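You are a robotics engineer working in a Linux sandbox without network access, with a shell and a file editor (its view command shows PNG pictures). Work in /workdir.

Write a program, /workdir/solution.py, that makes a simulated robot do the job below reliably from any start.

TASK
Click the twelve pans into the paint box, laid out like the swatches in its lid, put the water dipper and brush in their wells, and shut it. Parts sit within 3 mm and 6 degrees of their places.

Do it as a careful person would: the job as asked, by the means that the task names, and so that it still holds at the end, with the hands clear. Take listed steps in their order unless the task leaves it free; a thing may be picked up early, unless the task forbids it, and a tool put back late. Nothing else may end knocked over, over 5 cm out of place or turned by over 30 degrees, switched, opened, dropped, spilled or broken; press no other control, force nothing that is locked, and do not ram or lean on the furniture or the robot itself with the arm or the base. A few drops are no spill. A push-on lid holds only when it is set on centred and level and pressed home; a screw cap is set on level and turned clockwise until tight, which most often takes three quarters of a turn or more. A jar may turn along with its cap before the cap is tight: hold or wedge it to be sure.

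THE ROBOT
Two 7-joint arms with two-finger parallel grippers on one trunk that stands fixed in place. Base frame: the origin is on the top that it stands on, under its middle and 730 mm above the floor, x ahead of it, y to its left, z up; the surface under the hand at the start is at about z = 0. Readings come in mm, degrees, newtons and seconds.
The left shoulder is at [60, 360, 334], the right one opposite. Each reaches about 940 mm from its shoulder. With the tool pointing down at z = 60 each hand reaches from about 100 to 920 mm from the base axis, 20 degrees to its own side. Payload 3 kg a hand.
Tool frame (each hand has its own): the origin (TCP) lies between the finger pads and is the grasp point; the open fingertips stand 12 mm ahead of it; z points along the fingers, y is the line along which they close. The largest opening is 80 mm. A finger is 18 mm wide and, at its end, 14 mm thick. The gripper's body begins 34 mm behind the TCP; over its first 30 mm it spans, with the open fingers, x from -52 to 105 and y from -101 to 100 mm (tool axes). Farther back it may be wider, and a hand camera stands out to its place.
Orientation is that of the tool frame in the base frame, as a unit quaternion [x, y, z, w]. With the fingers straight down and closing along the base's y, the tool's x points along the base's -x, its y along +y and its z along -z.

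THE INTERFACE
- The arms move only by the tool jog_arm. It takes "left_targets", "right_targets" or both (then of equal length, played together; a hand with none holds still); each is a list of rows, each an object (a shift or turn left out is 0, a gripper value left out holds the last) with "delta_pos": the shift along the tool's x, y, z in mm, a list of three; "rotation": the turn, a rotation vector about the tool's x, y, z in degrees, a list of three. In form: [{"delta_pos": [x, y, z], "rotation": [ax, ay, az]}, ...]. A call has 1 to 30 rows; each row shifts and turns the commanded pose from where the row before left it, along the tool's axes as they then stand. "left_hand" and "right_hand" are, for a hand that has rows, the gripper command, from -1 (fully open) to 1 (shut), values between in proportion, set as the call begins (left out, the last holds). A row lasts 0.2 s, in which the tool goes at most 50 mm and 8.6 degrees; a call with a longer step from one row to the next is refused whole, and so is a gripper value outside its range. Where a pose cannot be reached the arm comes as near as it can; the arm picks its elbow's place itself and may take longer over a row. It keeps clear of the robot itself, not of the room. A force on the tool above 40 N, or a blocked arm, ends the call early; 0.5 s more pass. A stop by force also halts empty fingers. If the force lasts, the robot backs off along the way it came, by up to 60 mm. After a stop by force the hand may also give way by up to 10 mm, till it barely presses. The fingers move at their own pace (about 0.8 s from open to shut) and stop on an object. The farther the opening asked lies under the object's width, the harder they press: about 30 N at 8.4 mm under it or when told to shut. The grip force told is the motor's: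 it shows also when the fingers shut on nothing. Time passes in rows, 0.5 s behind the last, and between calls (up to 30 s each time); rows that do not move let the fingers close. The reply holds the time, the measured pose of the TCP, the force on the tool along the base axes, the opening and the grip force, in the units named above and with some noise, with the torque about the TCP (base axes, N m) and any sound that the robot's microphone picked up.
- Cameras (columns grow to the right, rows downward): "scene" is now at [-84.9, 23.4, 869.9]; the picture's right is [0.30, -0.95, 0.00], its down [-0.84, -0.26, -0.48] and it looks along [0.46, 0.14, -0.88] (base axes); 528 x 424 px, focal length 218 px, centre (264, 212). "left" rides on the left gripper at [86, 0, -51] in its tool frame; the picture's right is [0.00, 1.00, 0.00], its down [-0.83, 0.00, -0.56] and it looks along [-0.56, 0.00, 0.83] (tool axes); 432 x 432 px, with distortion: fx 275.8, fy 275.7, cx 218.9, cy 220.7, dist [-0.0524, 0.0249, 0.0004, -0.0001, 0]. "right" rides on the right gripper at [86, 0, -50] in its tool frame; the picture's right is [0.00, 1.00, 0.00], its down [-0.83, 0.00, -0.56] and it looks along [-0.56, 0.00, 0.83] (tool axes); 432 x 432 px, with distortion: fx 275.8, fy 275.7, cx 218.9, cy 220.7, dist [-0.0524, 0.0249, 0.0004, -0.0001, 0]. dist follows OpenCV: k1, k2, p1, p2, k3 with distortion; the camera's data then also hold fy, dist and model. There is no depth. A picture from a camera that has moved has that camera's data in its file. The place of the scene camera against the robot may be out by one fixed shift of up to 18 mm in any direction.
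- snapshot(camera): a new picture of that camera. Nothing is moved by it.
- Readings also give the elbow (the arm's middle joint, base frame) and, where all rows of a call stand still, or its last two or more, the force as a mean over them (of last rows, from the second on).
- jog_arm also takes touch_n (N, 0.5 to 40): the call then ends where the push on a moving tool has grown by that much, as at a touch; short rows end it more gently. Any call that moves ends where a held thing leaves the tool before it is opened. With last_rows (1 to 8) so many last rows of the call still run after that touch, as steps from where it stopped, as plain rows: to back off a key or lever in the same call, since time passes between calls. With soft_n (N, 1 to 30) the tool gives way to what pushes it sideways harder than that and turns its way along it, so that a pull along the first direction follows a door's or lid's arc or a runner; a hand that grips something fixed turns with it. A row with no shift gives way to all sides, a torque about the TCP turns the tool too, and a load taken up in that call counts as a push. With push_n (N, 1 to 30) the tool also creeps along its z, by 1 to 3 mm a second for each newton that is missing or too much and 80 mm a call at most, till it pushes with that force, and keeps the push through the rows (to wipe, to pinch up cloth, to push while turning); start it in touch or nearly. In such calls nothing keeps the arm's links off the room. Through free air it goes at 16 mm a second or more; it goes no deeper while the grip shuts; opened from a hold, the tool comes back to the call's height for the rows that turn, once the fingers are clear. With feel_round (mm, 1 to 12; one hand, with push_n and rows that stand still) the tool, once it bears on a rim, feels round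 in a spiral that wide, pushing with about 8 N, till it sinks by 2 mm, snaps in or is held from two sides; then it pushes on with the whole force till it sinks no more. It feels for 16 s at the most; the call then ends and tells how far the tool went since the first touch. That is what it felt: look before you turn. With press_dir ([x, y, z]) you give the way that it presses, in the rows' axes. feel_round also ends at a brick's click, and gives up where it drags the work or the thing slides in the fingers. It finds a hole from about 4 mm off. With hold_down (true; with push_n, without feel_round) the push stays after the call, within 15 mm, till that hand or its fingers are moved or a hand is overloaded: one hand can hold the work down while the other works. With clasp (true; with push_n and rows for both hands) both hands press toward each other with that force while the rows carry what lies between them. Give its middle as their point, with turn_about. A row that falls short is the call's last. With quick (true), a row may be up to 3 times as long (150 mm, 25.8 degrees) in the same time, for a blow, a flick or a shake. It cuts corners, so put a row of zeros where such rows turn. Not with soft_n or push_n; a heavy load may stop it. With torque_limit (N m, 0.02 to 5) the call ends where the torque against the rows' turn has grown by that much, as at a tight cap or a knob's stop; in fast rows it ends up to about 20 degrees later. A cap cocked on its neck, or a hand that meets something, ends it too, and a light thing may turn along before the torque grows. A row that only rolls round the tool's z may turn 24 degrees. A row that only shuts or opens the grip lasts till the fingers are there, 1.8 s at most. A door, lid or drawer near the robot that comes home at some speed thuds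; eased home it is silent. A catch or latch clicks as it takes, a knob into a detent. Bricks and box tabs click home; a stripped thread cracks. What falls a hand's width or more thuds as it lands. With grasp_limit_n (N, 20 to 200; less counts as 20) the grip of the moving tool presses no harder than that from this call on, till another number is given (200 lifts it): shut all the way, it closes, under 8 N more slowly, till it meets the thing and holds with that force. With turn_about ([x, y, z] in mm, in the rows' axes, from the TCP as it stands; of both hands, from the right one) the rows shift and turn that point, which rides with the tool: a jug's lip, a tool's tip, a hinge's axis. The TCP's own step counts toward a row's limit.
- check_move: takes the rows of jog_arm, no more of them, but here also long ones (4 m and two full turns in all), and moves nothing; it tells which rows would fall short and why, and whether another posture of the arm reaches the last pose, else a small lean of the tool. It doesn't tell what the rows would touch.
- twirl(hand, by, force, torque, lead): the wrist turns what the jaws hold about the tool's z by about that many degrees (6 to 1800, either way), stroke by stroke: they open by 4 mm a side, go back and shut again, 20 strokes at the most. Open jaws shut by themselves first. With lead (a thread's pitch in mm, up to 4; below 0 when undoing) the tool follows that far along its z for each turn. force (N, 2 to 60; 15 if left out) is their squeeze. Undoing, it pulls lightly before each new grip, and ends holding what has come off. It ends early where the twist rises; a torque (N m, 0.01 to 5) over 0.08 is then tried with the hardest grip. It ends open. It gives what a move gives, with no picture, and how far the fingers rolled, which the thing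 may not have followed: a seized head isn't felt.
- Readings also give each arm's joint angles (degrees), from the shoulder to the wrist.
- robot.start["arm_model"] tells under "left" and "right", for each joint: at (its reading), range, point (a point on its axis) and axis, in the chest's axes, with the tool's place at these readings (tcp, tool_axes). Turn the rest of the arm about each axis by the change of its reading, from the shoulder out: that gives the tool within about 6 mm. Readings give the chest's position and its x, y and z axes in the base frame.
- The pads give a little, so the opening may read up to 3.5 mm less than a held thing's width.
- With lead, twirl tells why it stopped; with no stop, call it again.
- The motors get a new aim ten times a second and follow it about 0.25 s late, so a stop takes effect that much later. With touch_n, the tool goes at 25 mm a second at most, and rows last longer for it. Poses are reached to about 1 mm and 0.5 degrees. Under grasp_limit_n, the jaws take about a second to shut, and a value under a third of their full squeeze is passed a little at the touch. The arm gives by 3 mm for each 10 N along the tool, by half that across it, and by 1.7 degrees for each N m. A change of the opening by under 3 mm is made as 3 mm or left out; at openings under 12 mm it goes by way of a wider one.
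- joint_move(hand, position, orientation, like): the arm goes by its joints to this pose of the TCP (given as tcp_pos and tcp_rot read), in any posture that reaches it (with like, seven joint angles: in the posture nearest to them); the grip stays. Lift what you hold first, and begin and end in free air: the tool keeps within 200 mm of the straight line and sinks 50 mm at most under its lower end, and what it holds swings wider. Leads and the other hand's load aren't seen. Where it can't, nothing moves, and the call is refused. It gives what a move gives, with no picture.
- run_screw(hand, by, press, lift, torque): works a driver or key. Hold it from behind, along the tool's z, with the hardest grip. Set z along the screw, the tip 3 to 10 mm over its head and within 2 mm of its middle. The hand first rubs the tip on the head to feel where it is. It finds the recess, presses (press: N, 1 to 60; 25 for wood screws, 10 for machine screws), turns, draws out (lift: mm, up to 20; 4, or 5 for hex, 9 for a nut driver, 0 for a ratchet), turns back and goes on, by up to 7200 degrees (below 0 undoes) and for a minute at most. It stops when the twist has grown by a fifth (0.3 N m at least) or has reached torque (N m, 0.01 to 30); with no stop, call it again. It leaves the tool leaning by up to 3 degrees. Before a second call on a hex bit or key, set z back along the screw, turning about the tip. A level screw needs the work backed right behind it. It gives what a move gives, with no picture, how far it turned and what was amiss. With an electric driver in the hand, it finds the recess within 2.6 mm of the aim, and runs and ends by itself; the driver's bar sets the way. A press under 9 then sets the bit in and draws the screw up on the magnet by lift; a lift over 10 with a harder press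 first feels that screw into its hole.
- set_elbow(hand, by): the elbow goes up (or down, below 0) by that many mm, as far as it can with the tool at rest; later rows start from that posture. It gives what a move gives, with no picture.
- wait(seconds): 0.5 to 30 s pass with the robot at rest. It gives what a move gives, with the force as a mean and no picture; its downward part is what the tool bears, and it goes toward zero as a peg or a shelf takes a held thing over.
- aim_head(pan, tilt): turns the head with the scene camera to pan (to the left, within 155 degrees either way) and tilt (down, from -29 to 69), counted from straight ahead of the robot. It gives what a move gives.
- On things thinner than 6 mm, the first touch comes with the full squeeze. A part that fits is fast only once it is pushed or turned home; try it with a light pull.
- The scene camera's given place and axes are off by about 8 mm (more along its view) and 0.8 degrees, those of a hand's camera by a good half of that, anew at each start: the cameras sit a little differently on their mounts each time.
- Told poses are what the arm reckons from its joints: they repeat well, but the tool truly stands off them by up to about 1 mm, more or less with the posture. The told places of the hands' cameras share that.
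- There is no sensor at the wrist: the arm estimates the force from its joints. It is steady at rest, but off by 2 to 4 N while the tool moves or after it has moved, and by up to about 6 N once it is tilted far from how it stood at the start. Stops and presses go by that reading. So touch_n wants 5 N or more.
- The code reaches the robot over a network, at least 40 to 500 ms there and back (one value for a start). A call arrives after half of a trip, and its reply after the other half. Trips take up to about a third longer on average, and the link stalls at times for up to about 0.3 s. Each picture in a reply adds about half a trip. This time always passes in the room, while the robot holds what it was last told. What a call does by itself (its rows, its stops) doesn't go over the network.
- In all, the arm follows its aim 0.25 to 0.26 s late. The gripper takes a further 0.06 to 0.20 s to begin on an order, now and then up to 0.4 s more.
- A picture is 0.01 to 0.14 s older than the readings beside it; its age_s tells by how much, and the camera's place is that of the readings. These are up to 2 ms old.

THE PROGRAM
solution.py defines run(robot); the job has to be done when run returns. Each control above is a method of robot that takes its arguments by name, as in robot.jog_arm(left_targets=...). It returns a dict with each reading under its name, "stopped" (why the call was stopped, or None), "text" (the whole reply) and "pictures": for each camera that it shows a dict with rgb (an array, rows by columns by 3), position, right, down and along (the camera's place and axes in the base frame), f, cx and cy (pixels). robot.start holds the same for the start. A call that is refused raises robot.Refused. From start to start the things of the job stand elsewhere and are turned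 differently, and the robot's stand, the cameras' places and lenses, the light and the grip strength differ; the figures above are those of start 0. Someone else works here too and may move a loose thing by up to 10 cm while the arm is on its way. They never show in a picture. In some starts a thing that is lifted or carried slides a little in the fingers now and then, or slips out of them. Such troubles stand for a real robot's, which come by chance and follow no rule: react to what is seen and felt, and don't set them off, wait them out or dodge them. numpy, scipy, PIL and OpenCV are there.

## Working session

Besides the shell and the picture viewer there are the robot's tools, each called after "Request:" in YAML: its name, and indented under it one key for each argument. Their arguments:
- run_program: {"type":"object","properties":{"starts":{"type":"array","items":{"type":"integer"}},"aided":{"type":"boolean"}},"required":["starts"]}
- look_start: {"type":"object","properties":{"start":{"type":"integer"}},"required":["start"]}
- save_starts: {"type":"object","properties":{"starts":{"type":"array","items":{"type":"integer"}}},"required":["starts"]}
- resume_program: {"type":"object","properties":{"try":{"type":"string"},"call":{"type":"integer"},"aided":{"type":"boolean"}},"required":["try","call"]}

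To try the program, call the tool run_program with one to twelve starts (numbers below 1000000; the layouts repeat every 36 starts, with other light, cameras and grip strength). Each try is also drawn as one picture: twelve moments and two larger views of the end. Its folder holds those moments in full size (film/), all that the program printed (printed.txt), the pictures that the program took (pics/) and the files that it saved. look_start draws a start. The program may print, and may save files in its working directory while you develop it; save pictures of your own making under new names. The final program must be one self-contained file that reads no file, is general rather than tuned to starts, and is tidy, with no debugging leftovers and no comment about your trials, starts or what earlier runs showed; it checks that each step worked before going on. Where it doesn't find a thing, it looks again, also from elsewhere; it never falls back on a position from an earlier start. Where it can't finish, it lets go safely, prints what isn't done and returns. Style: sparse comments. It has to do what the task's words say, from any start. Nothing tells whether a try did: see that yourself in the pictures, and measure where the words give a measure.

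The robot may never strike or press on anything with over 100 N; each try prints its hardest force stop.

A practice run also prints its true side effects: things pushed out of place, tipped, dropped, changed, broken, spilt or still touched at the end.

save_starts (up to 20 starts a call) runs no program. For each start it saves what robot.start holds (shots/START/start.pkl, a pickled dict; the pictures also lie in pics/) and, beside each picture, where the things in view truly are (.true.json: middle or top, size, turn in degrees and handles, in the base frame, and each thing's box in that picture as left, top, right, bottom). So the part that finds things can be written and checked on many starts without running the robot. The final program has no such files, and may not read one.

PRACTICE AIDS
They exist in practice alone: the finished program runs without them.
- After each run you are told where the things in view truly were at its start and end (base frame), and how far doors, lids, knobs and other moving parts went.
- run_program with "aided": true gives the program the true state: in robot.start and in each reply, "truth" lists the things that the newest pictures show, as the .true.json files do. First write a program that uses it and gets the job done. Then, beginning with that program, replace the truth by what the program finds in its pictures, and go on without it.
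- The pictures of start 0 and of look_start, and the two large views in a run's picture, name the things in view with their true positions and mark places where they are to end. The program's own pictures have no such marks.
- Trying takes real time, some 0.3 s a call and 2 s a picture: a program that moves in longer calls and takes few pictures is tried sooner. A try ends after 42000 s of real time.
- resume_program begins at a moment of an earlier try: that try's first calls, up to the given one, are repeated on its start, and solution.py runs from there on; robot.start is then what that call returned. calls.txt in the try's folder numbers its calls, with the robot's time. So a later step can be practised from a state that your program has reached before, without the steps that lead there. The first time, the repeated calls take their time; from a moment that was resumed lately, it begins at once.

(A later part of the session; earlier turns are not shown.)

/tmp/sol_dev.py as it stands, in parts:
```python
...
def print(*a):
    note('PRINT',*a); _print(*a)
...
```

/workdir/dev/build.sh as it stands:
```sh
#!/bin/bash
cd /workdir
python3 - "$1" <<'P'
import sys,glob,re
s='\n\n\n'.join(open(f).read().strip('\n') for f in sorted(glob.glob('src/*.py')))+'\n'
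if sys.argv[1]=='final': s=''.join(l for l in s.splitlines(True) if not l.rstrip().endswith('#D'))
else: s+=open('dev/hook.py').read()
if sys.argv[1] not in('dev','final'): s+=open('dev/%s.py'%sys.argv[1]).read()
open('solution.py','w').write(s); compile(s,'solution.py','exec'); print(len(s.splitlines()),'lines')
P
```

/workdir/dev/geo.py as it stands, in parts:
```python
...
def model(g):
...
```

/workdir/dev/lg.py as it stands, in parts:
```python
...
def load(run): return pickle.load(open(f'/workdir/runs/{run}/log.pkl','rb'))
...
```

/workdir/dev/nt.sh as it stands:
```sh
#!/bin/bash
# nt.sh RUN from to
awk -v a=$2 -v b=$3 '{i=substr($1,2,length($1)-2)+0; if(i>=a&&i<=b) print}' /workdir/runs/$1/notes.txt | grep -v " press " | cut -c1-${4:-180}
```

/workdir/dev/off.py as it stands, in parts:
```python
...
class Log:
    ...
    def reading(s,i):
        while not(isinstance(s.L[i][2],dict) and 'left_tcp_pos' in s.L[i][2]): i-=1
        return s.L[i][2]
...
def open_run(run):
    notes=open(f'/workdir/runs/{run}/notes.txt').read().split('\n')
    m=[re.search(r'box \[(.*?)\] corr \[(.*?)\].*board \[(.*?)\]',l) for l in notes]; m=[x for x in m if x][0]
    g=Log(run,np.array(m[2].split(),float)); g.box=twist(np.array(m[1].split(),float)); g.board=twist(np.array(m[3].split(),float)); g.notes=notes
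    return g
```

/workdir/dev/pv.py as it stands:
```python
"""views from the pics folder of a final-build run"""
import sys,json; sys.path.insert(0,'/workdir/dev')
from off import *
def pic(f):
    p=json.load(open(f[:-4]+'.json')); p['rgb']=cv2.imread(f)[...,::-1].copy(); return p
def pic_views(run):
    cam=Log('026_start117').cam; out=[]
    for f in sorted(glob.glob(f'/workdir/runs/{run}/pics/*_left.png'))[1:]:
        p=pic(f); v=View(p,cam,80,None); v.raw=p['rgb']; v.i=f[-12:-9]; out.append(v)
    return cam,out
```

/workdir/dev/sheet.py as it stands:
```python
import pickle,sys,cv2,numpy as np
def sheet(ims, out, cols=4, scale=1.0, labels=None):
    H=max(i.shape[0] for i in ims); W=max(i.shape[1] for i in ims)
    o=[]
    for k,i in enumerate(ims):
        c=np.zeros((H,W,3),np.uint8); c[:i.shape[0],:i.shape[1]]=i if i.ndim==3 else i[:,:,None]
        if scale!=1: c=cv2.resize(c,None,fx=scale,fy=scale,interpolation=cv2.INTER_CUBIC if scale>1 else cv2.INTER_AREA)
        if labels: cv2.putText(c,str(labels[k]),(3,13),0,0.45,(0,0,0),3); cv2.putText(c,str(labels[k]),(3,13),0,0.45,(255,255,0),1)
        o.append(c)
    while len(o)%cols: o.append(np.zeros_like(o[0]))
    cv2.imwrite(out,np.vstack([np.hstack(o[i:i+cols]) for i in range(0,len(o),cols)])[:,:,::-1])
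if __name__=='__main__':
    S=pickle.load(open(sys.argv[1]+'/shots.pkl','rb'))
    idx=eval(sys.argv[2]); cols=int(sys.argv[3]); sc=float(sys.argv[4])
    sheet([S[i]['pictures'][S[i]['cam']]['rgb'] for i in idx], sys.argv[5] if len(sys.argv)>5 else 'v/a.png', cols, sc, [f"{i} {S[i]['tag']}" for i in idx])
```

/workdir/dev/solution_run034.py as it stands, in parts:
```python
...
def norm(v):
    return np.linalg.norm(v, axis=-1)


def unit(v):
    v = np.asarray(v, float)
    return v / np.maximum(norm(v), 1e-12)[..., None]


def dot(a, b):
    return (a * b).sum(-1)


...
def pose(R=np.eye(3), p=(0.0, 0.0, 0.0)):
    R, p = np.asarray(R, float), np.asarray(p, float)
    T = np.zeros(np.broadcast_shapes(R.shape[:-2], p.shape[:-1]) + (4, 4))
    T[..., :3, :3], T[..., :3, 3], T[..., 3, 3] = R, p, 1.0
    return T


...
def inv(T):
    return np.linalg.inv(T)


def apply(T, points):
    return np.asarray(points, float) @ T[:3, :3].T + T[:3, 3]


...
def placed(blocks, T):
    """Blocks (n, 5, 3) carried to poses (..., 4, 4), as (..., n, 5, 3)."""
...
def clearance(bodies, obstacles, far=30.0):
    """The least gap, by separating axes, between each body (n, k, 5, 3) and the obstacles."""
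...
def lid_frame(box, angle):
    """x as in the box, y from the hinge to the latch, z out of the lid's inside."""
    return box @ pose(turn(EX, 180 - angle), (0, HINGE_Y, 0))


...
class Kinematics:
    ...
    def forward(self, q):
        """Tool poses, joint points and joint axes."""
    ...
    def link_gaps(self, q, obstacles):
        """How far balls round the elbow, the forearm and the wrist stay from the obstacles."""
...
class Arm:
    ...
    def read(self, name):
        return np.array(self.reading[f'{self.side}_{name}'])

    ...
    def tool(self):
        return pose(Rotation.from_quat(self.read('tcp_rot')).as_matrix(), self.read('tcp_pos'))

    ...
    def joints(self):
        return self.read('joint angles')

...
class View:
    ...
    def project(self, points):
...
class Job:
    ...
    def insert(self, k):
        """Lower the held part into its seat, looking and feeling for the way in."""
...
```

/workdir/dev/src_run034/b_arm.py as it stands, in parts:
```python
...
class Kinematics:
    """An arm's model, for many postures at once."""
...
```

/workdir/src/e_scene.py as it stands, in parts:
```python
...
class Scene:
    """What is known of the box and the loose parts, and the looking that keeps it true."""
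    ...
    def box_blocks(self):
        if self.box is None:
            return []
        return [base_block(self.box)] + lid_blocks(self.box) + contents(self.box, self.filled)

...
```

Request:
run_program:
  starts: [163,167,161]
  aided: true

```text
start 163: the program ran to its end; ended at 1185 s after 799 calls; force stops 0; side effects: none; picture: runs/035_start163/film.png
truly, at the start (base frame, mm): paint box middle [550.0, 150.0, 15.0], turned -180.0 degrees; water dipper middle [246.0, 21.0, 17.0], turned 143.0 degrees; watercolor brush middle [761.0, 84.0, 14.0], turned -151.0 degrees; yellow paint pan middle [421.0, 148.0, 15.0], turned -151.0 degrees; orange paint pan middle [235.0, 147.0, 15.0], turned -35.0 degrees; red paint pan middle [329.0, 381.0, 7.0], turned -75.0 degrees; pink paint pan middle [575.0, 384.0, 7.0], turned -43.0 degrees; purple paint pan middle [330.0, 204.0, 15.0], turned 102.0 degrees; blue paint pan middle [554.0, 280.0, 7.0], turned -35.0 degrees; teal paint pan middle [211.0, 195.0, 15.0], turned 137.0 degrees; green paint pan middle [754.0, 200.0, 15.0], turned 91.0 degrees; beige paint pan middle [926.0, 246.0, 10.0], turned 68.0 degrees; brown paint pan middle [658.0, 279.0, 7.0], turned 137.0 degrees; gray paint pan middle [836.0, 236.0, 11.0], turned -47.0 degrees; black paint pan middle [480.0, 273.0, 7.0], turned -170.0 degrees; paint box lid middle [550.0, 15.0, 46.0], turned to 150.0 degrees (shut 0.0, open 150.0)
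truly, at the end (base frame, mm): paint box middle [551.0, 150.0, 15.0], turned 180.0 degrees; water dipper middle [478.0, 128.0, 26.0], turned -13.0 degrees; watercolor brush middle [551.0, 199.0, 23.0], turned 180.0 degrees; yellow paint pan middle [629.0, 106.0, 24.0], turned 180.0 degrees; orange paint pan middle [606.0, 106.0, 24.0], turned 0.0 degrees; red paint pan middle [582.0, 106.0, 24.0], turned 0.0 degrees; pink paint pan middle [559.0, 106.0, 24.0], turned 180.0 degrees; purple paint pan middle [535.0, 106.0, 24.0], turned 180.0 degrees; blue paint pan middle [512.0, 106.0, 24.0], turned 180.0 degrees; teal paint pan middle [629.0, 156.0, 24.0], turned 180.0 degrees; green paint pan middle [606.0, 156.0, 24.0], turned 0.0 degrees; beige paint pan middle [582.0, 156.0, 24.0], turned 0.0 degrees; brown paint pan middle [559.0, 156.0, 24.0], turned -180.0 degrees; gray paint pan middle [535.0, 156.0, 24.0], turned 180.0 degrees; black paint pan middle [512.0, 156.0, 24.0], turned 180.0 degrees; paint box lid middle [551.0, 151.0, 35.0], turned to -0.0 degrees (shut 0.0, open 150.0)
truly, parts that move: paint box lid turns from 0 (shut) to 150 (open) degrees: 150 at the start, -0 to 150 on the way, -0 at the end
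Trying again: the part slipped out of the fingers.
Trying again: the part slipped out of the fingers.
The paint box is filled and shut.
cpu 144 s, wall 1127 s, 800 calls, 111 pictures

start 167: the program ran to its end; ended at 1011 s after 780 calls; force stops 0; side effects: none; picture: runs/035_start167/film.png
truly, at the start (base frame, mm): paint box middle [550.0, 150.0, 15.0], turned -180.0 degrees; water dipper middle [292.0, 15.0, 17.0], turned -137.0 degrees; watercolor brush middle [847.0, -10.0, 14.0], turned 21.0 degrees; yellow paint pan middle [484.0, 334.0, 7.0], turned -142.0 degrees; orange paint pan middle [205.0, 128.0, 15.0], turned -151.0 degrees; red paint pan middle [251.0, 179.0, 15.0], turned -66.0 degrees; pink paint pan middle [776.0, 308.0, 7.0], turned -101.0 degrees; purple paint pan middle [300.0, 266.0, 7.0], turned -88.0 degrees; blue paint pan middle [779.0, 206.0, 15.0], turned -94.0 degrees; teal paint pan middle [251.0, 337.0, 7.0], turned 111.0 degrees; green paint pan middle [566.0, 321.0, 7.0], turned -41.0 degrees; beige paint pan middle [893.0, 283.0, 7.0], turned -156.0 degrees; brown paint pan middle [790.0, 159.0, 15.0], turned -51.0 degrees; gray paint pan middle [907.0, 155.0, 15.0], turned -88.0 degrees; black paint pan middle [445.0, 274.0, 7.0], turned 58.0 degrees; paint box lid middle [550.0, 15.0, 46.0], turned to 150.0 degrees (shut 0.0, open 150.0)
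truly, at the end (base frame, mm): paint box middle [555.0, 138.0, 15.0], turned 176.0 degrees; water dipper middle [480.0, 121.0, 26.0], turned 130.0 degrees; watercolor brush middle [558.0, 188.0, 23.0], turned 176.0 degrees; yellow paint pan middle [630.0, 89.0, 24.0], turned 176.0 degrees; orange paint pan middle [606.0, 91.0, 24.0], turned 176.0 degrees; red paint pan middle [583.0, 92.0, 24.0], turned -4.0 degrees; pink paint pan middle [559.0, 94.0, 24.0], turned 176.0 degrees; purple paint pan middle [536.0, 95.0, 24.0], turned 176.0 degrees; blue paint pan middle [512.0, 97.0, 24.0], turned 176.0 degrees; teal paint pan middle [633.0, 139.0, 24.0], turned 176.0 degrees; green paint pan middle [610.0, 141.0, 24.0], turned -4.0 degrees; beige paint pan middle [586.0, 142.0, 24.0], turned -4.0 degrees; brown paint pan middle [563.0, 144.0, 24.0], turned -4.0 degrees; gray paint pan middle [539.0, 145.0, 24.0], turned -4.0 degrees; black paint pan middle [516.0, 147.0, 24.0], turned -4.0 degrees; paint box lid middle [555.0, 139.0, 35.0], turned to -0.0 degrees (shut 0.0, open 150.0)
truly, parts that move: paint box lid turns from 0 (shut) to 150 (open) degrees: 150 at the start, -0 to 150 on the way, -0 at the end
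The paint box is filled and shut.
cpu 70 s, wall 933 s, 781 calls, 102 pictures

start 161: the program ran to its end; ended at 1026 s after 791 calls; force stops 0; side effects: none; picture: runs/035_start161/film.png
truly, at the start (base frame, mm): paint box middle [550.0, 100.0, 15.0], turned -180.0 degrees; water dipper middle [226.0, -33.0, 17.0], turned 55.0 degrees; watercolor brush middle [843.0, -86.0, 14.0], turned -49.0 degrees; yellow paint pan middle [518.0, 243.0, 7.0], turned -33.0 degrees; orange paint pan middle [185.0, 178.0, 14.0], turned 26.0 degrees; red paint pan middle [309.0, 252.0, 7.0], turned -99.0 degrees; pink paint pan middle [554.0, 298.0, 7.0], turned -47.0 degrees; purple paint pan middle [198.0, 60.0, 15.0], turned -154.0 degrees; blue paint pan middle [569.0, 218.0, 7.0], turned -155.0 degrees; teal paint pan middle [229.0, 139.0, 15.0], turned 20.0 degrees; green paint pan middle [718.0, 293.0, 7.0], turned 168.0 degrees; beige paint pan middle [809.0, 234.0, 7.0], turned -25.0 degrees; brown paint pan middle [783.0, 127.0, 15.0], turned 37.0 degrees; gray paint pan middle [903.0, 265.0, 7.0], turned -55.0 degrees; black paint pan middle [458.0, 232.0, 7.0], turned 41.0 degrees; paint box lid middle [550.0, -35.0, 46.0], turned to 150.0 degrees (shut 0.0, open 150.0)
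truly, at the end (base frame, mm): paint box middle [551.0, 100.0, 15.0], turned -180.0 degrees; water dipper middle [478.0, 77.0, 26.0], turned -37.0 degrees; watercolor brush middle [551.0, 148.0, 23.0], turned -180.0 degrees; yellow paint pan middle [629.0, 56.0, 24.0], turned 0.0 degrees; orange paint pan middle [606.0, 56.0, 24.0], turned -180.0 degrees; red paint pan middle [582.0, 56.0, 24.0], turned 1.0 degrees; pink paint pan middle [559.0, 56.0, 24.0], turned 0.0 degrees; purple paint pan middle [535.0, 56.0, 24.0], turned -180.0 degrees; blue paint pan middle [512.0, 56.0, 24.0], turned 180.0 degrees; teal paint pan middle [629.0, 106.0, 24.0], turned 0.0 degrees; green paint pan middle [606.0, 106.0, 24.0], turned -180.0 degrees; beige paint pan middle [582.0, 106.0, 24.0], turned 0.0 degrees; brown paint pan middle [559.0, 106.0, 24.0], turned 0.0 degrees; gray paint pan middle [535.0, 106.0, 24.0], turned 180.0 degrees; black paint pan middle [512.0, 106.0, 24.0], turned 0.0 degrees; paint box lid middle [551.0, 101.0, 35.0], turned to -0.0 degrees (shut 0.0, open 150.0)
truly, parts that move: paint box lid turns from 0 (shut) to 150 (open) degrees: 150 at the start, -0 to 150 on the way, -0 at the end
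Trying again: the pan does not lie as it did.
Trying again: the part slipped out of the fingers.
Trying again: the brush does not lie as it did.
Trying again: the brush does not lie as it did.
Trying again: a brush had to be freed first.
The paint box is filled and shut.
cpu 67 s, wall 951 s, 792 calls, 98 pictures
```

```bash
cd /workdir && cat > /tmp/d.py <<'P'
import sys; sys.path.insert(0,'/workdir/dev')
from off import *
g=open_run('035_start167'); last=None
for i,l in enumerate(g.L):
    r=l[2]
    if not isinstance(r,dict): continue
    for t in r.get('truth',[]):
        if t['name']=='paint box':
            m=np.array(t.get('middle'))
            if last is not None and norm(m-last[1])>1.5: print('moved',last,i,m)
            last=(i,m)
P
python3 /tmp/d.py; grep -n "STOW brush" runs/035_start167/notes.txt; dev/nt.sh 035_start167 695 760 200
```

```text
297:[706] STOW brush 13 0.00 [846.97 -10.8   13.42] 0 t 904.50
303:[729] STOW brush 13 0.00 [280.55  14.78  13.38] 0 t 938.30
[696]   above [ 0.06 -0.16 -0.3 ] [ 0.05  0.1  -0.05]
[697]   touch [ 0.15 -0.27 -0.2 ] [ 0.9 -0.7  2.3]
[702]   track box [ 0.09  0.08  0.07  0.05 -0.04  0.02] 0.90
[702]   seated 12 [-0.52  0.48  0.02 -0.24 -1.37 -0.  ] [74.41  0.65]
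[706]   place brush [846.97 -10.8   13.42] tilt 0 ev 280 m 0.61 1 2
[706] STOW brush 13 0.00 [846.97 -10.8   13.42] 0 t 904.50
[710] grasp left FETCH [-18.95   0.    11.35 166.3   -0.    68.88] cost 16.55 lean 45.01 [ 44.8  71.1 -23.5  59.9 -33.   31.7 -92.2]
[713]   hover [ 0.17 -0.04 -0.01  0.   -0.09 -0.01] 0.59 [847.15 -10.77  13.41]
[716]   gripped 11.90 12.50 [-0.31  0.77  0.74]
[721] set down [280.    15.    13.69] lean 45.00 tilt 0.17
[729]   place brush [280.55  14.78  13.38] tilt 0 ev 115 m 0.51 1 0
[729] STOW brush 13 0.00 [280.55  14.78  13.38] 0 t 938.30
[731] grasp left direct [-14.    0.    9.7 180.   -0.    0. ] cost 0.00 lean 0.00 [ 58.8  14.   -2.  151.2   1.3  14.8  25.8]
[734]   hover [-0.54 -0.16  0.09  0.   -0.1   0.05] 0.54 [281.1   14.65  13.47]
[737]   gripped 11.90 12.50 [ 0.58 -0.6   0.73]
[744]   track box [0.51 1.4  0.24 0.09 0.06 1.12] 0.12
[744]   track box [0.51 1.4  0.24 0.09 0.06 1.12] 0.12
[748] regain box 0.84 [-3.9  10.73  1.32  0.27 -0.24 -3.65]
[753]   track box [-0.18 -0.5  -0.76 -0.13  0.05  0.14] 0.82
[753]   held [-14.72   0.   -10.14   0.12   0.17 179.9 ] slide [-0.03  0.21 -1.1 ] [-0.    0.49  0.06] [60.02 54.4  54.47]
[756]   above [ 0.14  0.18 -0.  ] [ 0.05  0.16 -0.23]
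[757]   touch [-0.18  0.14  3.  ] [ 1.4 -0.8  1.1]Traceback (most recent call last):
  File "/tmp/d.py", line 10, in <module>
    if last is not None and norm(m-last[1])>1.5: print('moved',last,i,m)
                                 ~^~~~~~~~
TypeError: unsupported operand type(s) for -: 'NoneType' and 'NoneType'
```

```bash
cd /workdir && cat > /tmp/d.py <<'P'
import sys; sys.path.insert(0,'/workdir/dev')
from off import *
g=open_run('035_start167'); last=None
for i,l in enumerate(g.L):
    r=l[2]
    if not isinstance(r,dict) or i<700 or i>745: continue
    b=[t for t in r.get('truth',[]) if t['name'].startswith('paint box')]
    if i==702: print(b[0])
    print(i,l[0],np.array(r.get('left_tcp_pos',[])),np.array(r.get('left_joint angles',[])).round(),np.array(r.get('left_wrist_force',[])),[ [v for k,v in t.items() if 'middle' in k or 'centre' in k or 'pos' in k] for t in b] if l[0]=='snapshot' else '')
P
python3 /tmp/d.py; grep -n "def hand_blocks" -B32 -A22 src/a_geometry.py
```

```text
700 jog_arm [477.7 127.7  80.7] [  14.   17.   14.  141.  -11.   22. -143.] [ 0.5 -0.4 -1. ] 
701 wait [477.7 127.6  80.7] [  14.   17.   14.  141.  -11.   22. -143.] [ 0.3 -0.3 -0.9] 
{'name': 'paint box', 'centre': [551.0, 149.0, 15.0], 'size': [200.0, 135.0, 14.0], 'yaw': 180.0, 'tilt': 0, 'foot_top_z': [8.0, 22.0]}
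702 snapshot [] [] [] [[[551.0, 149.0, 15.0]]]
703 jog_arm [478.  128.1 105.1] [  12.   13.   16.  142.   -8.   25. -145.] [-0.4 -2.5 -1.1] 
704 joint_move [809.9 -12.1 100.2] [  34.   60.  -11.   71.  -22.   20. -130.] [-0.2 -1.3 -1.1] 
705 wait [809.9 -11.9 100.3] [  34.   60.  -11.   71.  -22.   20. -130.] [-0.2 -1.5 -1. ] 
706 snapshot [] [] [] [[[551.0, 149.0, 15.0]]]
707 jog_arm [806.7 -11.8 104.9] [  35.   59.  -11.   73.  -22.   20. -129.] [ 0.6 -1.9 -0.3] 
708 joint_move [776.2 -37.8 105. ] [ 50.  61. -25.  72. -34.  31. -91.] [ 2.1 -0.6 -0.1] 
709 jog_arm [802.9 -28.1  53. ] [ 45.  71. -24.  60. -33.  32. -92.] [ 1.  -2.2 -0.5] 
710 check_move [] [] [] 
711 jog_arm [802.9 -27.7  52.9] [ 45.  71. -24.  60. -33.  32. -92.] [ 0.6 -1.1  0.4] 
712 wait [802.9 -27.7  52.9] [ 45.  71. -24.  60. -33.  32. -92.] [ 0.6 -1.1  0.3] 
713 snapshot [] [] [] [[[551.0, 149.0, 15.0]], [[551.0, 15.0, 46.0]]]
714 jog_arm [813.  -22.8  41.8] [ 43.  74. -23.  55. -32.  32. -93.] [ 1.  -2.9  0.6] 
715 jog_arm [829.4 -17.2  25.3] [ 39.  81. -22.  44. -31.  35. -96.] [ 1.1 -0.9 -0.6] 
716 jog_arm [829.4 -17.2  25.4] [ 39.  81. -22.  44. -31.  35. -96.] [ 1.1 -1.2 -0.7] 
717 jog_arm [803.  -27.1  53.2] [ 45.  71. -23.  60. -34.  32. -92.] [ 0.  -2.1 -2. ] 
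718 jog_arm [775.6 -37.8 190.7] [ 49.  51. -22.  75. -36.  36. -95.] [ 2.1 -2.5 -0.9] 
719 joint_move [320.7  -8.8 190.2] [ 49.  20.  -1. 113.  13.  90.  14.] [ 3.5 -0.9 -1.1] 
720 jog_arm [296.6   5.   65.4] [ 49.  31.   1. 119.  14.  74.  11.] [ 0.4  0.2 -2.7] 
721 check_move [] [] [] 
722 jog_arm [296.2   5.3  43.9] [ 49.  34.   1. 118.  14.  72.  11.] [ 2.1 -1.8 -2. ] 
723 jog_arm [296.5   5.3  25.3] [ 49.  36.   1. 117.  14.  70.  10.] [ 3.7  0.1 -1.9] 
724 jog_arm [296.6   5.3  25.2] [ 49.  36.   1. 117.  14.  70.  10.] [ 3.5  0.2 -1.7] 
725 jog_arm [320.7  -8.3  58.7] [ 48.  35.   1. 113.  13.  76.  11.] [ 1.6 -0.2 -1.2] 
726 jog_arm [320.5  -8.3  58.7] [ 48.  35.   1. 113.  13.  76.  11.] [ 1.5 -0.3 -1.2] 
727 jog_arm [312.7  -2.8 100.6] [ 50.  23.   1. 124.  12.  67.  13.] [ 2.5  0.8 -2.9] 
728 wait [312.9  -3.1 100.5] [ 50.  23.   1. 124.  12.  67.  13.] [ 2.9  0.7 -2.6] 
729 snapshot [] [] [] [[[555.0, 138.0, 15.0]], [[546.0, 4.0, 46.0]]]
730 joint_move [293.    7.6  63.6] [ 59.  14.  -2. 151.   1.  15.  26.] [ 3.  -1.9 -1. ] 
731 check_move [] [] [] 
732 jog_arm [293.1   7.7  63.4] [ 59.  14.  -2. 151.   1.  15.  26.] [ 3.2 -2.  -0.9] 
733 wait [293.    7.7  63.4] [ 59.  14.  -2. 151.   1.  15.  26.] [ 3.2 -1.9 -0.9] 
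734 snapshot [] [] [] [[[555.0, 138.0, 15.0]], [[546.0, 4.0, 46.0]]]
735 jog_arm [293.3   7.3  47.7] [ 58.  17.  -2. 150.   2.  12.  26.] [ 0.8 -1.1  0.3] 
736 jog_arm [293.8   7.2  23.6] [ 58.  22.  -1. 149.   2.   9.  25.] [ 0.7 -0.5  1.5] 
737 jog_arm [293.8   7.2  23.6] [ 58.  22.  -1. 149.   2.   9.  25.] [ 0.7 -0.5  1.9] 
738 jog_arm [293.3   7.4  63.7] [ 58.  14.  -2. 151.   1.  15.  26.] [ 2.8 -1.7  0. ] 
739 jog_arm [292.8   7.9 105.6] [ 59.   6.  -2. 152.   0.  22.  26.] [-0.7 -0.8 -1.8] 
740 joint_move [565.5 196.3 104.8] [ 35.  20. -17. 131.  12.  30.  10.] [ 1.5 -1.8  0.3] 
741 jog_arm [565.6 197.5  52.8] [ 33.  28. -13. 130.  15.  24.   7.] [1.7 0.  0. ] 
742 check_move [] [] [] 
743 wait [565.6 197.4  52.9] [ 33.  28. -13. 130.  15.  24.   7.] [1.8 0.  0. ] 
744 snapshot [] [] [] [[[555.0, 138.0, 15.0]]]
745 jog_arm [565.5 198.  130.2] [ 36.  17. -17. 131.   9.  33.  11.] [ 1.8 -0.7 -2. ] 
165-    reach = (blocks[:, 4] + margin) / np.abs(way)
166-    enter, leave = (-start / way - reach).max(-1), (-start / way + reach).min(-1)
167-    return ((enter < leave) & (enter < 1) & (leave > 0)).any(-1)
168-
169-
170-def finger_blocks(opening):
171-    pieces = ((9.0, 0.0, 14.0, -5.0, TIP), (10.0, 0.0, 21.0, -17.0, -5.0),
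172-              (10.5, 6.0, 27.0, -36.0, -17.0))
173-    return np.array([block((-x, s * (opening / 2 + y0), z0), (x, s * (opening / 2 + y1), z1))
174-                     for s in (-1, 1) for x, y0, y1, z0, z1 in pieces])
175-
176-
177-HAND = np.array([
178-    block((-23, -104, -135), (23, 104, -32.5)),
179-    block((-54, -20, -84), (0, 20, -40)),
180-    block((68, -18, -76), (108, 18, -36)),
181-    block((20, -10, -94), (70, 10, -54)),
182-    block((-46, -46, -290), (46, 46, -98)),
183-    block((-24, 40, -158), (24, 104, -108))])
184-
185-MAST = np.array([
186-    *(block((-50, -21, 0), (50, 21, 58), pose(turn(EZ, a))) for a in range(0, 180, 45)),
187-    block((-110, -24, 58), (77, 24, 108)),
188-    block((-90, -20, 108), (18, 20, 900))])
189-FOOT = np.array([
190-    block((-95, -90, 0), (135, 90, 30)),
191-    block((-60, -65, 30), (100, 65, 260)),
192-    block((-60, -40, 30), (125, 40, 260))])
193-PARKED_SHOULDER = block((2, -130, 275), (118, 130, 700))
194-ROBOT_FEET = np.concatenate([MAST] + [placed(FOOT, pose(p=y * EY)) for y in (360, -360)])
195-
196-
197:def hand_blocks(opening):
198-    return np.concatenate([finger_blocks(opening), HAND])
199-
200-
201-def lid_frame(box, angle):
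202-    """x as in the box, y from the hinge to the latch, z out of the lid's inside."""
203-    return box @ pose(turn(EX, 180 - angle), (0, HINGE_Y, 0))
204-
205-
206-def base_block(box):
207-    return block((*-BOX_HALF, -BOX_HEIGHT), (*BOX_HALF, 0), box)
208-
209-
210-def lid_blocks(box):
211-    x, y, z, wall = BOX_HALF[0], LID_LENGTH, -LID_DEPTH, LID_WALL
212-    pieces = (((-x, 0, z), (x, y, z + wall)),
213-              ((-x, 0, z), (x, wall, 0)), ((-x, y - wall, z), (x, y + 4, 0)),
214-              ((-x, 0, z), (wall - x, y, 0)), ((x - wall, 0, z), (x, y, 0)))
215-    return [block(low, high, lid_frame(box, LID_OPEN)) for low, high in pieces]
```

```bash
cd /workdir && cat > /tmp/d.py <<'P'
import sys; sys.path.insert(0,'/workdir/dev')
from off import *
g=open_run('035_start167'); sc=Scene(g.robot); sc.box=g.box; sc.board=g.board; sc.filled=set(range(13)); arm=sc.arm
B=np.array(sc.box_blocks())
for i in (713,714,715,717,718,722,723,725):
    arm.reading=g.reading(i); T=arm.tool
    body=arm.body()
    print(i,'hand',np.array([clearance(placed(b[None],T[None]),B,80.)[0] for b in body[6:]]),'links',arm.model.link_gaps(arm.joints[None],B), arm.read('wrist_torque'),arm.force, arm.read('elbow'))
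    if i==715:
        print(T); print(arm.model.forward(arm.joints[None])[1][0]); print(arm.model.forward(arm.joints[None])[2][0])
        print('lid corners in tool', apply(inv(T)@lid_frame(sc.box,150),np.array([[-100,136,0],[-100,0,0],[100,136,0.]])))
        print('lid corners', apply(lid_frame(sc.box,150),np.array([[-100,136,0],[-100,0,0],[100,136,0.]])))
    if i==723:
        print(T); print('lid corners in tool', apply(inv(T)@lid_frame(sc.box,150),np.array([[100,136,0],[100,0,0],[-100,136,0.]])))
P
python3 /tmp/d.py; grep -n "^71[3-7] \|^72[2-4] " runs/035_start167/calls.txt
```

```text
713 hand [52.87 54.83 80.   80.   29.87 80.  ] links [45.67] [0.12 0.09 0.18] [ 0.6 -1.1  0.3] [313.1 154.8 364.9]
714 hand [54.6  64.91 80.   80.   29.94 80.  ] links [36.43] [0.   0.13 0.28] [ 1.  -2.9  0.6] [320.1 162.1 346.1]
715 hand [60.7  80.   80.   80.   30.54 80.  ] links [20.9] [-0.11 -0.09  0.17] [ 1.1 -0.9 -0.6] [330.2 178.  306. ]
[[  0.66   0.36   0.66 829.4 ]
 [  0.25  -0.93   0.25 -17.2 ]
 [  0.71  -0.    -0.71  25.3 ]
 [  0.     0.     0.     1.  ]]
[[ 59.96 359.92 334.1 ]
 [ 59.96 359.92 334.1 ]
 [301.42 161.71 381.9 ]
 [329.64 177.74 305.98]
 [655.14   9.17 165.04]
 [655.14   9.17 165.04]
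 [763.47 -43.03  96.24]]
[[ 0.    0.   -1.  ]
 [ 0.63  0.77 -0.  ]
 [-0.76  0.63 -0.15]
 [ 0.55  0.75  0.36]
 [-0.79  0.32  0.53]
 [ 0.62  0.36  0.7 ]
 [-0.66 -0.25  0.71]]
lid corners in tool [[ -77.08  -46.14 -169.99]
 [ -95.63 -155.84  -91.77]
 [-209.44 -117.72 -301.75]]
lid corners [[649.79 -36.38  91.19]
 [650.08  81.24  22.92]
 [449.79 -36.    91.02]]
717 hand [53.3  54.93 80.   80.   30.3  80.  ] links [47.2] [ 0.12 -0.09  0.25] [ 0.  -2.1 -2. ] [313.1 155.9 366.1]
718 hand [80. 80. 80. 80. 80. 80.] links [174.13] [0.1  0.18 0.16] [ 2.1 -2.5 -0.9] [277.  159.1 472.2]
722 hand [53.01 59.1  80.   80.   29.43 51.46] links [102.19] [0.21 0.19 0.04] [ 2.1 -1.8 -2. ] [218.1 174.1 551.1]
723 hand [40.83 58.76 80.   80.   16.15 38.24] links [86.55] [0.   0.31 0.27] [ 3.7  0.1 -1.9] [224.  167.2 539.9]
[[ -0.62   0.5   -0.61 296.5 ]
 [  0.35   0.87   0.35   5.3 ]
 [  0.71   0.    -0.71  25.3 ]
 [  0.     0.     0.     1.  ]]
lid corners in tool [[ -62.36   40.4  -154.93]
 [ -69.55  142.5   -65.38]
 [-185.4   139.37 -277.66]]
725 hand [43.09 34.51 80.   80.   20.09 42.18] links [107.67] [ 0.14 -0.02  0.14] [ 1.6 -0.2 -1.2] [224.1 174.1 546.1]
713:713 913.3 s snapshot
714:714 914.3 s jog_arm
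715:715 918.3 s jog_arm
716:716 919.7 s jog_arm
717:717 921.0 s jog_arm
722:722 928.8 s jog_arm
723:723 932.0 s jog_arm
724:724 933.2 s jog_arm
```

```bash
cd /workdir && cat > solution.py <<'P'
import numpy as np, cv2
def run(robot):
    def box(r): return [(t['name'][6:],t['centre']) for t in r.get('truth',[]) if t['name'].startswith('paint box')][:2]
    for k in range(10):
        r=robot.jog_arm(left_targets=[{'delta_pos':[0,0,1.0]}]*4)
        s=robot.snapshot(camera='scene')
        print(k,r['left_tcp_pos'],box(s))
    for c in ('scene','right'):
        cv2.imwrite('my_%s.png'%c,robot.snapshot(camera=c)['pictures'][c]['rgb'][...,::-1])
    for k in range(5):
        r=robot.jog_arm(left_targets=[{'delta_pos':[0,0,-2.0]}]*4)
        s=robot.snapshot(camera='scene')
        print(k,r['left_tcp_pos'],box(s))
P
```

```text
(no output)
```

Request:
resume_program:
  try: "035_start167"
  call: 713
  aided: true

```text
start 167: the program ran to its end; ended at 936 s after 32 calls; force stops 0; side effects: none; picture: runs/036_start167/film.png
truly, at the start (base frame, mm): paint box middle [550.0, 150.0, 15.0], turned -180.0 degrees; water dipper middle [292.0, 15.0, 17.0], turned -137.0 degrees; watercolor brush middle [847.0, -10.0, 14.0], turned 21.0 degrees; yellow paint pan middle [484.0, 334.0, 7.0], turned -142.0 degrees; orange paint pan middle [205.0, 128.0, 15.0], turned -151.0 degrees; red paint pan middle [251.0, 179.0, 15.0], turned -66.0 degrees; pink paint pan middle [776.0, 308.0, 7.0], turned -101.0 degrees; purple paint pan middle [300.0, 266.0, 7.0], turned -88.0 degrees; blue paint pan middle [779.0, 206.0, 15.0], turned -94.0 degrees; teal paint pan middle [251.0, 337.0, 7.0], turned 111.0 degrees; green paint pan middle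 [566.0, 321.0, 7.0], turned -41.0 degrees; beige paint pan middle [893.0, 283.0, 7.0], turned -156.0 degrees; brown paint pan middle [790.0, 159.0, 15.0], turned -51.0 degrees; gray paint pan middle [907.0, 155.0, 15.0], turned -88.0 degrees; black paint pan middle [445.0, 274.0, 7.0], turned 58.0 degrees; paint box lid middle [550.0, 15.0, 46.0], turned to 150.0 degrees (shut 0.0, open 150.0)
truly, at the end (base frame, mm): paint box middle [555.0, 138.0, 15.0], turned 177.0 degrees; water dipper middle [481.0, 120.0, 26.0], turned 131.0 degrees; watercolor brush middle [847.0, -10.0, 14.0], turned 21.0 degrees; orange paint pan middle [607.0, 91.0, 24.0], turned 177.0 degrees; red paint pan middle [583.0, 93.0, 24.0], turned -3.0 degrees; pink paint pan middle [560.0, 94.0, 24.0], turned 177.0 degrees; purple paint pan middle [536.0, 95.0, 24.0], turned 177.0 degrees; blue paint pan middle [513.0, 96.0, 24.0], turned 177.0 degrees; teal paint pan middle [633.0, 140.0, 24.0], turned 177.0 degrees; brown paint pan middle [562.0, 144.0, 24.0], turned -3.0 degrees; gray paint pan middle [539.0, 145.0, 24.0], turned -3.0 degrees; paint box lid middle [548.0, 3.0, 46.0], turned to 150.0 degrees (shut 0.0, open 150.0); yellow t-shirt middle [1047.0, 70.0, 33.0], its own corners (two of the hem, then the upper outer ends) [[1031.0, 22.0, 1.0], [1035.0, 88.0, 1.0], [1030.0, 155.0, 1.0], [1086.0, 6.0, 1.0]], the middle of its top edge [1044.0, 113.0, 40.0], 18% lying open; green project board middle [550.0, 60.0, 4.0], turned -180.0 degrees; fern tea towel middle [1040.0, -260.0, 22.0], its own corners [[947.0, -191.0, 7.0], [1056.0, -333.0, 5.0], [1035.0, -317.0, 69.0], [1073.0, -150.0, 1.0]], 22% lying open; paint box leaflet middle [521.0, -238.0, 133.0], turned 175.0 degrees
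truly, parts that move: paint box lid turns from 0 (shut) to 150 (open) degrees: 150 at the start, 150 to 150 on the way, 150 at the end
0 [805.3, -26.2, 50.5] [('box', [551.0, 149.0, 16.0]), ('box lid', [551.0, 14.0, 45.0])]
1 [808.5, -25.8, 48.1] [('box', [551.0, 149.0, 17.0]), ('box lid', [551.0, 13.0, 44.0])]
2 [810.7, -24.3, 44.8] [('box', [551.0, 149.0, 19.0]), ('box lid', [551.0, 12.0, 43.0])]
3 [813.6, -23.5, 42.1] [('box', [551.0, 148.0, 20.0]), ('box lid', [551.0, 11.0, 41.0])]
4 [815.8, -23.3, 39.2] [('box', [551.0, 148.0, 22.0]), ('box lid', [551.0, 10.0, 40.0])]
5 [819.0, -21.4, 36.4] [('box', [550.0, 147.0, 24.0]), ('box lid', [551.0, 10.0, 39.0])]
6 [821.7, -20.5, 33.9] [('box', [550.0, 146.0, 25.0]), ('box lid', [552.0, 8.0, 38.0])]
7 [824.0, -19.5, 30.5] [('box', [550.0, 145.0, 27.0]), ('box lid', [552.0, 7.0, 36.0])]
8 [826.6, -19.1, 27.8] [('box', [549.0, 144.0, 28.0]), ('box lid', [553.0, 6.0, 35.0])]
9 [829.5, -17.3, 25.3] [('box', [549.0, 143.0, 30.0]), ('box lid', [553.0, 5.0, 34.0])]
0 [824.2, -19.7, 30.5] [('box', [550.0, 143.0, 26.0]), ('box lid', [552.0, 5.0, 37.0])]
1 [819.1, -22.0, 36.1] [('box', [552.0, 141.0, 22.0]), ('box lid', [550.0, 4.0, 40.0])]
2 [813.1, -24.1, 41.9] [('box', [554.0, 139.0, 18.0]), ('box lid', [548.0, 3.0, 43.0])]
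3 [808.0, -25.9, 47.2] [('box', [555.0, 138.0, 15.0]), ('box lid', [548.0, 3.0, 46.0])]
4 [803.4, -27.6, 53.0] [('box', [555.0, 138.0, 15.0]), ('box lid', [548.0, 3.0, 46.0])]
```

```bash
cd /workdir && dev/build.sh dev && ls runs/036_start167 runs/036_start167/pics | head -40 | tr '\n' ' '; cat > /tmp/e.py <<'P'
import sys; sys.path.insert(0,'/workdir/dev')
from pv import *
g=open_run('035_start167'); arm=g.arm; arm.reading=g.reading(715)
fs=sorted(glob.glob('runs/036_start167/pics/*_scene.png')); print(fs[-6])
p=pic(fs[-6]); v=View(p,g.cam,80,None); v.pose=v.told; v.eye=v.pose[:3,3]
_,pts,ax=arm.model.forward(arm.joints[None]); pts,ax=pts[0],ax[0]
c=v.project(pts[4][None])[0]; k=6; S=900
M=np.array([[k,0,S/2-k*c[0]],[0,k,S/2-k*c[1]]]); im=cv2.warpAffine(p['rgb'],M,(S,S),flags=cv2.INTER_CUBIC)
def dotp(P,col):
    cv2.circle(im,tuple(np.round(M@np.r_[v.project(P[None])[0],1]).astype(int)),4,col,-1)
for P in pts: dotp(P,(255,0,0))
dotp(pts[4]+70*ax[5],(0,0,255)); dotp(pts[4]-70*ax[5],(0,255,0)); dotp(arm.tool[:3,3],(255,255,0))
cv2.imwrite('v/a.png',im[...,::-1])
P
python3 /tmp/e.py
```

```text
2036 lines
runs/036_start167: calls.txt film film.png my_right.png my_scene.png pics printed.txt solution.py  runs/036_start167/pics: 768_left.json 768_left.png 770_scene.json 770_scene.png 772_scene.json 772_scene.png 774_scene.json 774_scene.png 776_scene.json 776_scene.png 778_scene.json 778_scene.png 780_scene.json 780_scene.png 782_scene.json 782_scene.png 784_scene.json 784_scene.png 786_scene.json 786_scene.png 788_scene.json 788_scene.png 789_scene.json 789_scene.png 790_right.json 790_right.png 792_scene.json 792_scene.png 794_scene.json runs/036_start167/pics/789_scene.png
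```

View /workdir/v/a.png

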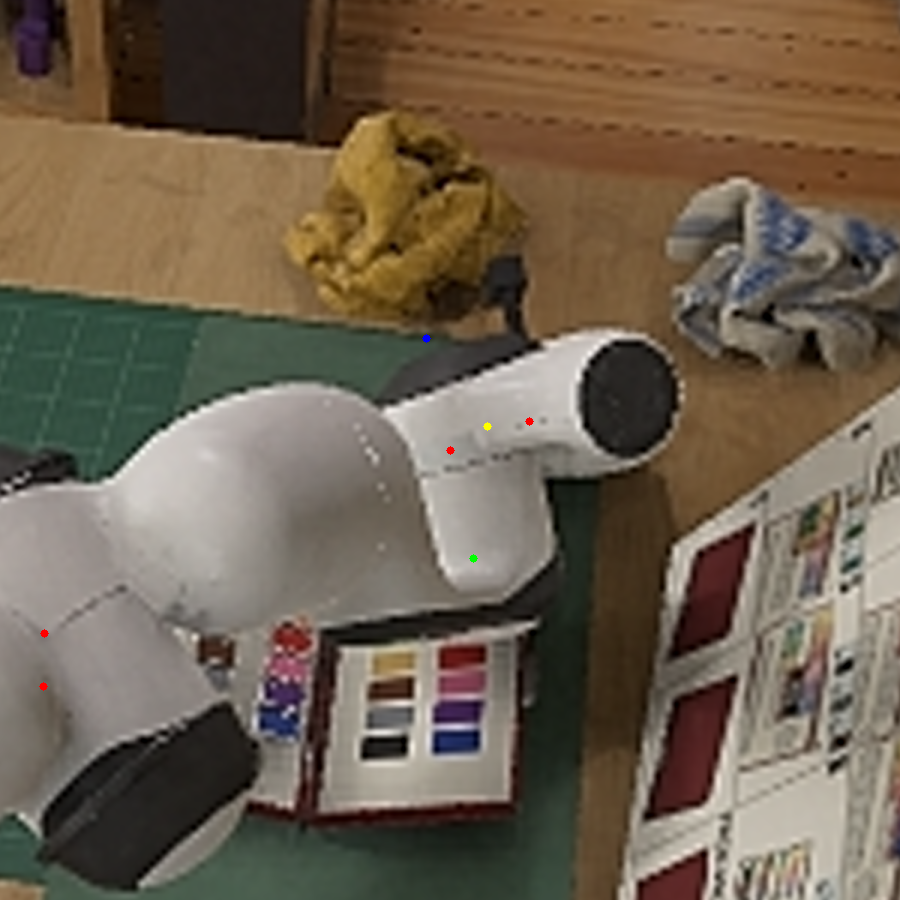

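```bash
cd /workdir && cat > /tmp/f.py <<'P'
import sys; sys.path.insert(0,'/workdir/dev')
from off import *
import collections
c=collections.Counter()
for f in glob.glob('shots/*/start.pkl'):
    s=pickle.load(open(f,'rb'))
    for side in('left','right'):
        m=Kinematics(s,side); T,p,a=m.forward(m.zero[None])
        fork=unit(np.cross(T[0,:3,2],p[0,6]-p[0,5]))
        c[side,round(float(dot(fork,a[0,5])),1),round(float(np.sign(dot(p[0,3]-p[0,4],a[0,4]))))]+=1
print(c)
P
python3 /tmp/f.py; cat dev/plan_all.py dev/plan_all2.py; grep -n "aside" dev/src_run020/b_arm.py dev/src_run027/b_arm.py
```

```text
Counter({('left', -1.0, 1): 56, ('right', -1.0, -1): 56})
import sys,time,json; sys.path.insert(0,'/workdir/dev')
from off import *
def truth_scene(s):
    st=pickle.load(open(f'/workdir/shots/{s}/start.pkl','rb')); tr={}
    for f in glob.glob(f'/workdir/shots/{s}/**/*.true.json',recursive=True):
        j=json.load(open(f))
        for t in (j if isinstance(j,list) else j.get('things',j.get('truth'))): tr[t['name']]=t
    sc=Scene(FakeRobot(st)); b=tr['paint box']
    def bad(c): return sum(((np.abs(np.array(t['centre'][:2])-c)<BOARD_HALF).all())!=(t['foot_top_z'][0]>4) for n,t in tr.items() if ('pan' in n or 'dip' in n or 'brush' in n) and t['tilt']<3)+abs(c[0]-b['centre'][0])/1000
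    sc.board=pose(p=(*min(grid((450,500,550),(10,60)),key=bad),8))
    sc.box=pose(turn(EX,-b['tilt'])@turn(EZ,b['yaw']),np.array(b['centre'])+7*EZ)
    for n,t in tr.items():
        sh=PAN if 'pan' in n else DIPPER if 'dipper' in n else BRUSH if 'brush' in n else None
        if sh:
            p=Part(sh); R=turn(EZ,t['yaw']); p.name=n; p.tilt=t['tilt']
            if t['tilt']>80: R=R@turn(EY,90)
            elif t['tilt']>3: R=turn(EX,-t['tilt'])@R
            p.pose=pose(R,(*t['centre'][:2],t['foot_top_z'][0]+sh.depth(R))); sc.parts.append(p)
    return sc
if __name__=='__main__':
  for s in range(36):
    sc=truth_scene(s); arm=sc.arm; out=[]; t0=time.time(); n=len(sc.parts)
    for p in sorted(sc.parts,key=lambda p:((PAN,DIPPER,BRUSH).index(p.shape),norm(p.pose[:3,3]-sc.box[:3,3]))):
        G,O,C,D=grasp_options(p); sizes,so=np.unique(O,return_inverse=True); B=np.array([hand_blocks(x) for x in sizes])[so]; goals=p.pose@G
        r=next(arm.choices(np.stack([backed(goals,HOVER),goals],1),C,B,sc.obstacles(p),1.0),None)
        if r is None and Hand(sc,Arm(sc.arm.robot,'right',sc.obstacles)).can_reach(p): out.append('RIGHT '+p.name[:6])
        elif r is None: out.append('NONE %s %s t%d'%(p.name[:6],p.pose[:2,3],p.tilt))
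        elif not D[r[0]]: out.append('f' if C[r[0]]<39 else '%s %s t%d c%.0f l%.0f'%(p.name[:6],p.pose[:2,3],p.tilt,C[r[0]]-30,angle_between(goals[r[0]][:3,2],-EZ)))
        sc.parts.remove(p)
    ways=grid((-45, 45, -75, 75), (0, 180), (30, 20), (0, -15, 15, -30, 30)); paths=np.array([lid_sweep(sc.box,*w) for w in ways])
    L=[ways[i].astype(int).tolist() for i,q in arm.choices(paths,np.abs(ways) @ (0.1, 0, -0.3, 0.1),hand_blocks(46),np.array(sc.furniture()+[base_block(sc.box)]),2.0)]
    print(s,n,'%.1fs'%(time.time()-t0),'lid',len(L),L[:1],'|'.join(out))
import sys; sys.path.insert(0,'/workdir/dev')
from plan_all import *
for s in eval(sys.argv[1]):
    sc=truth_scene(s); out=[]; t0=time.time()
    H=[Hand(sc,sc.arm),Hand(sc,Arm(sc.arm.robot,'right',sc.obstacles))]
    for p in sorted(sc.parts,key=lambda p:((PAN,DIPPER,BRUSH).index(p.shape),norm(p.pose[:3,3]-sc.box[:3,3]))):
        G,O,C,D=grasp_options(p); txt=''
        for h in H:
            t1=time.time(); r=next(h.arm.choices(*h.approaches(p,G,O,C)),None)
            if r is None: txt+=' %s:none'%h.arm.side[0]; continue
            if r[0]<DETOUR+12 and h is H[0] and abs(r[2][4])<110: break
            txt+=' %s:%.0f c%.0f l%.0f q%.0f,%.0f %.0fs'%(h.arm.side[0],r[0]-DETOUR,C[r[1]]-DETOUR,angle_between((p.pose@G[r[1]])[:3,2],-EZ),r[2][4],r[2][5],time.time()-t1)
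        if txt: out.append('%s %s t%d%s'%(p.name[:6],p.pose[:2,3].round().astype(int),p.tilt,txt))
        sc.parts.remove(p)
    print(s,'%.0fs'%(time.time()-t0),' | '.join(out))
dev/src_run020/b_arm.py:74:        elbow = [points[:, 3] + aside * axes[:, 3] for aside in (-55, 0, 55)]
dev/src_run020/b_arm.py:76:        forearm = [points[:, 4] + back * inward + aside * axes[:, 5]
dev/src_run020/b_arm.py:77:                   for back in range(0, 301, 60) for aside in (0, 70) if back + aside < 310]
dev/src_run027/b_arm.py:74:        elbow = [points[:, 3] + aside * axes[:, 3] for aside in (-55, 0, 55)]
dev/src_run027/b_arm.py:76:        forearm = [points[:, 4] + back * inward + aside * axes[:, 5]
dev/src_run027/b_arm.py:77:                   for back in range(0, 301, 60) for aside in (0, 70) if back + aside < 310]
```

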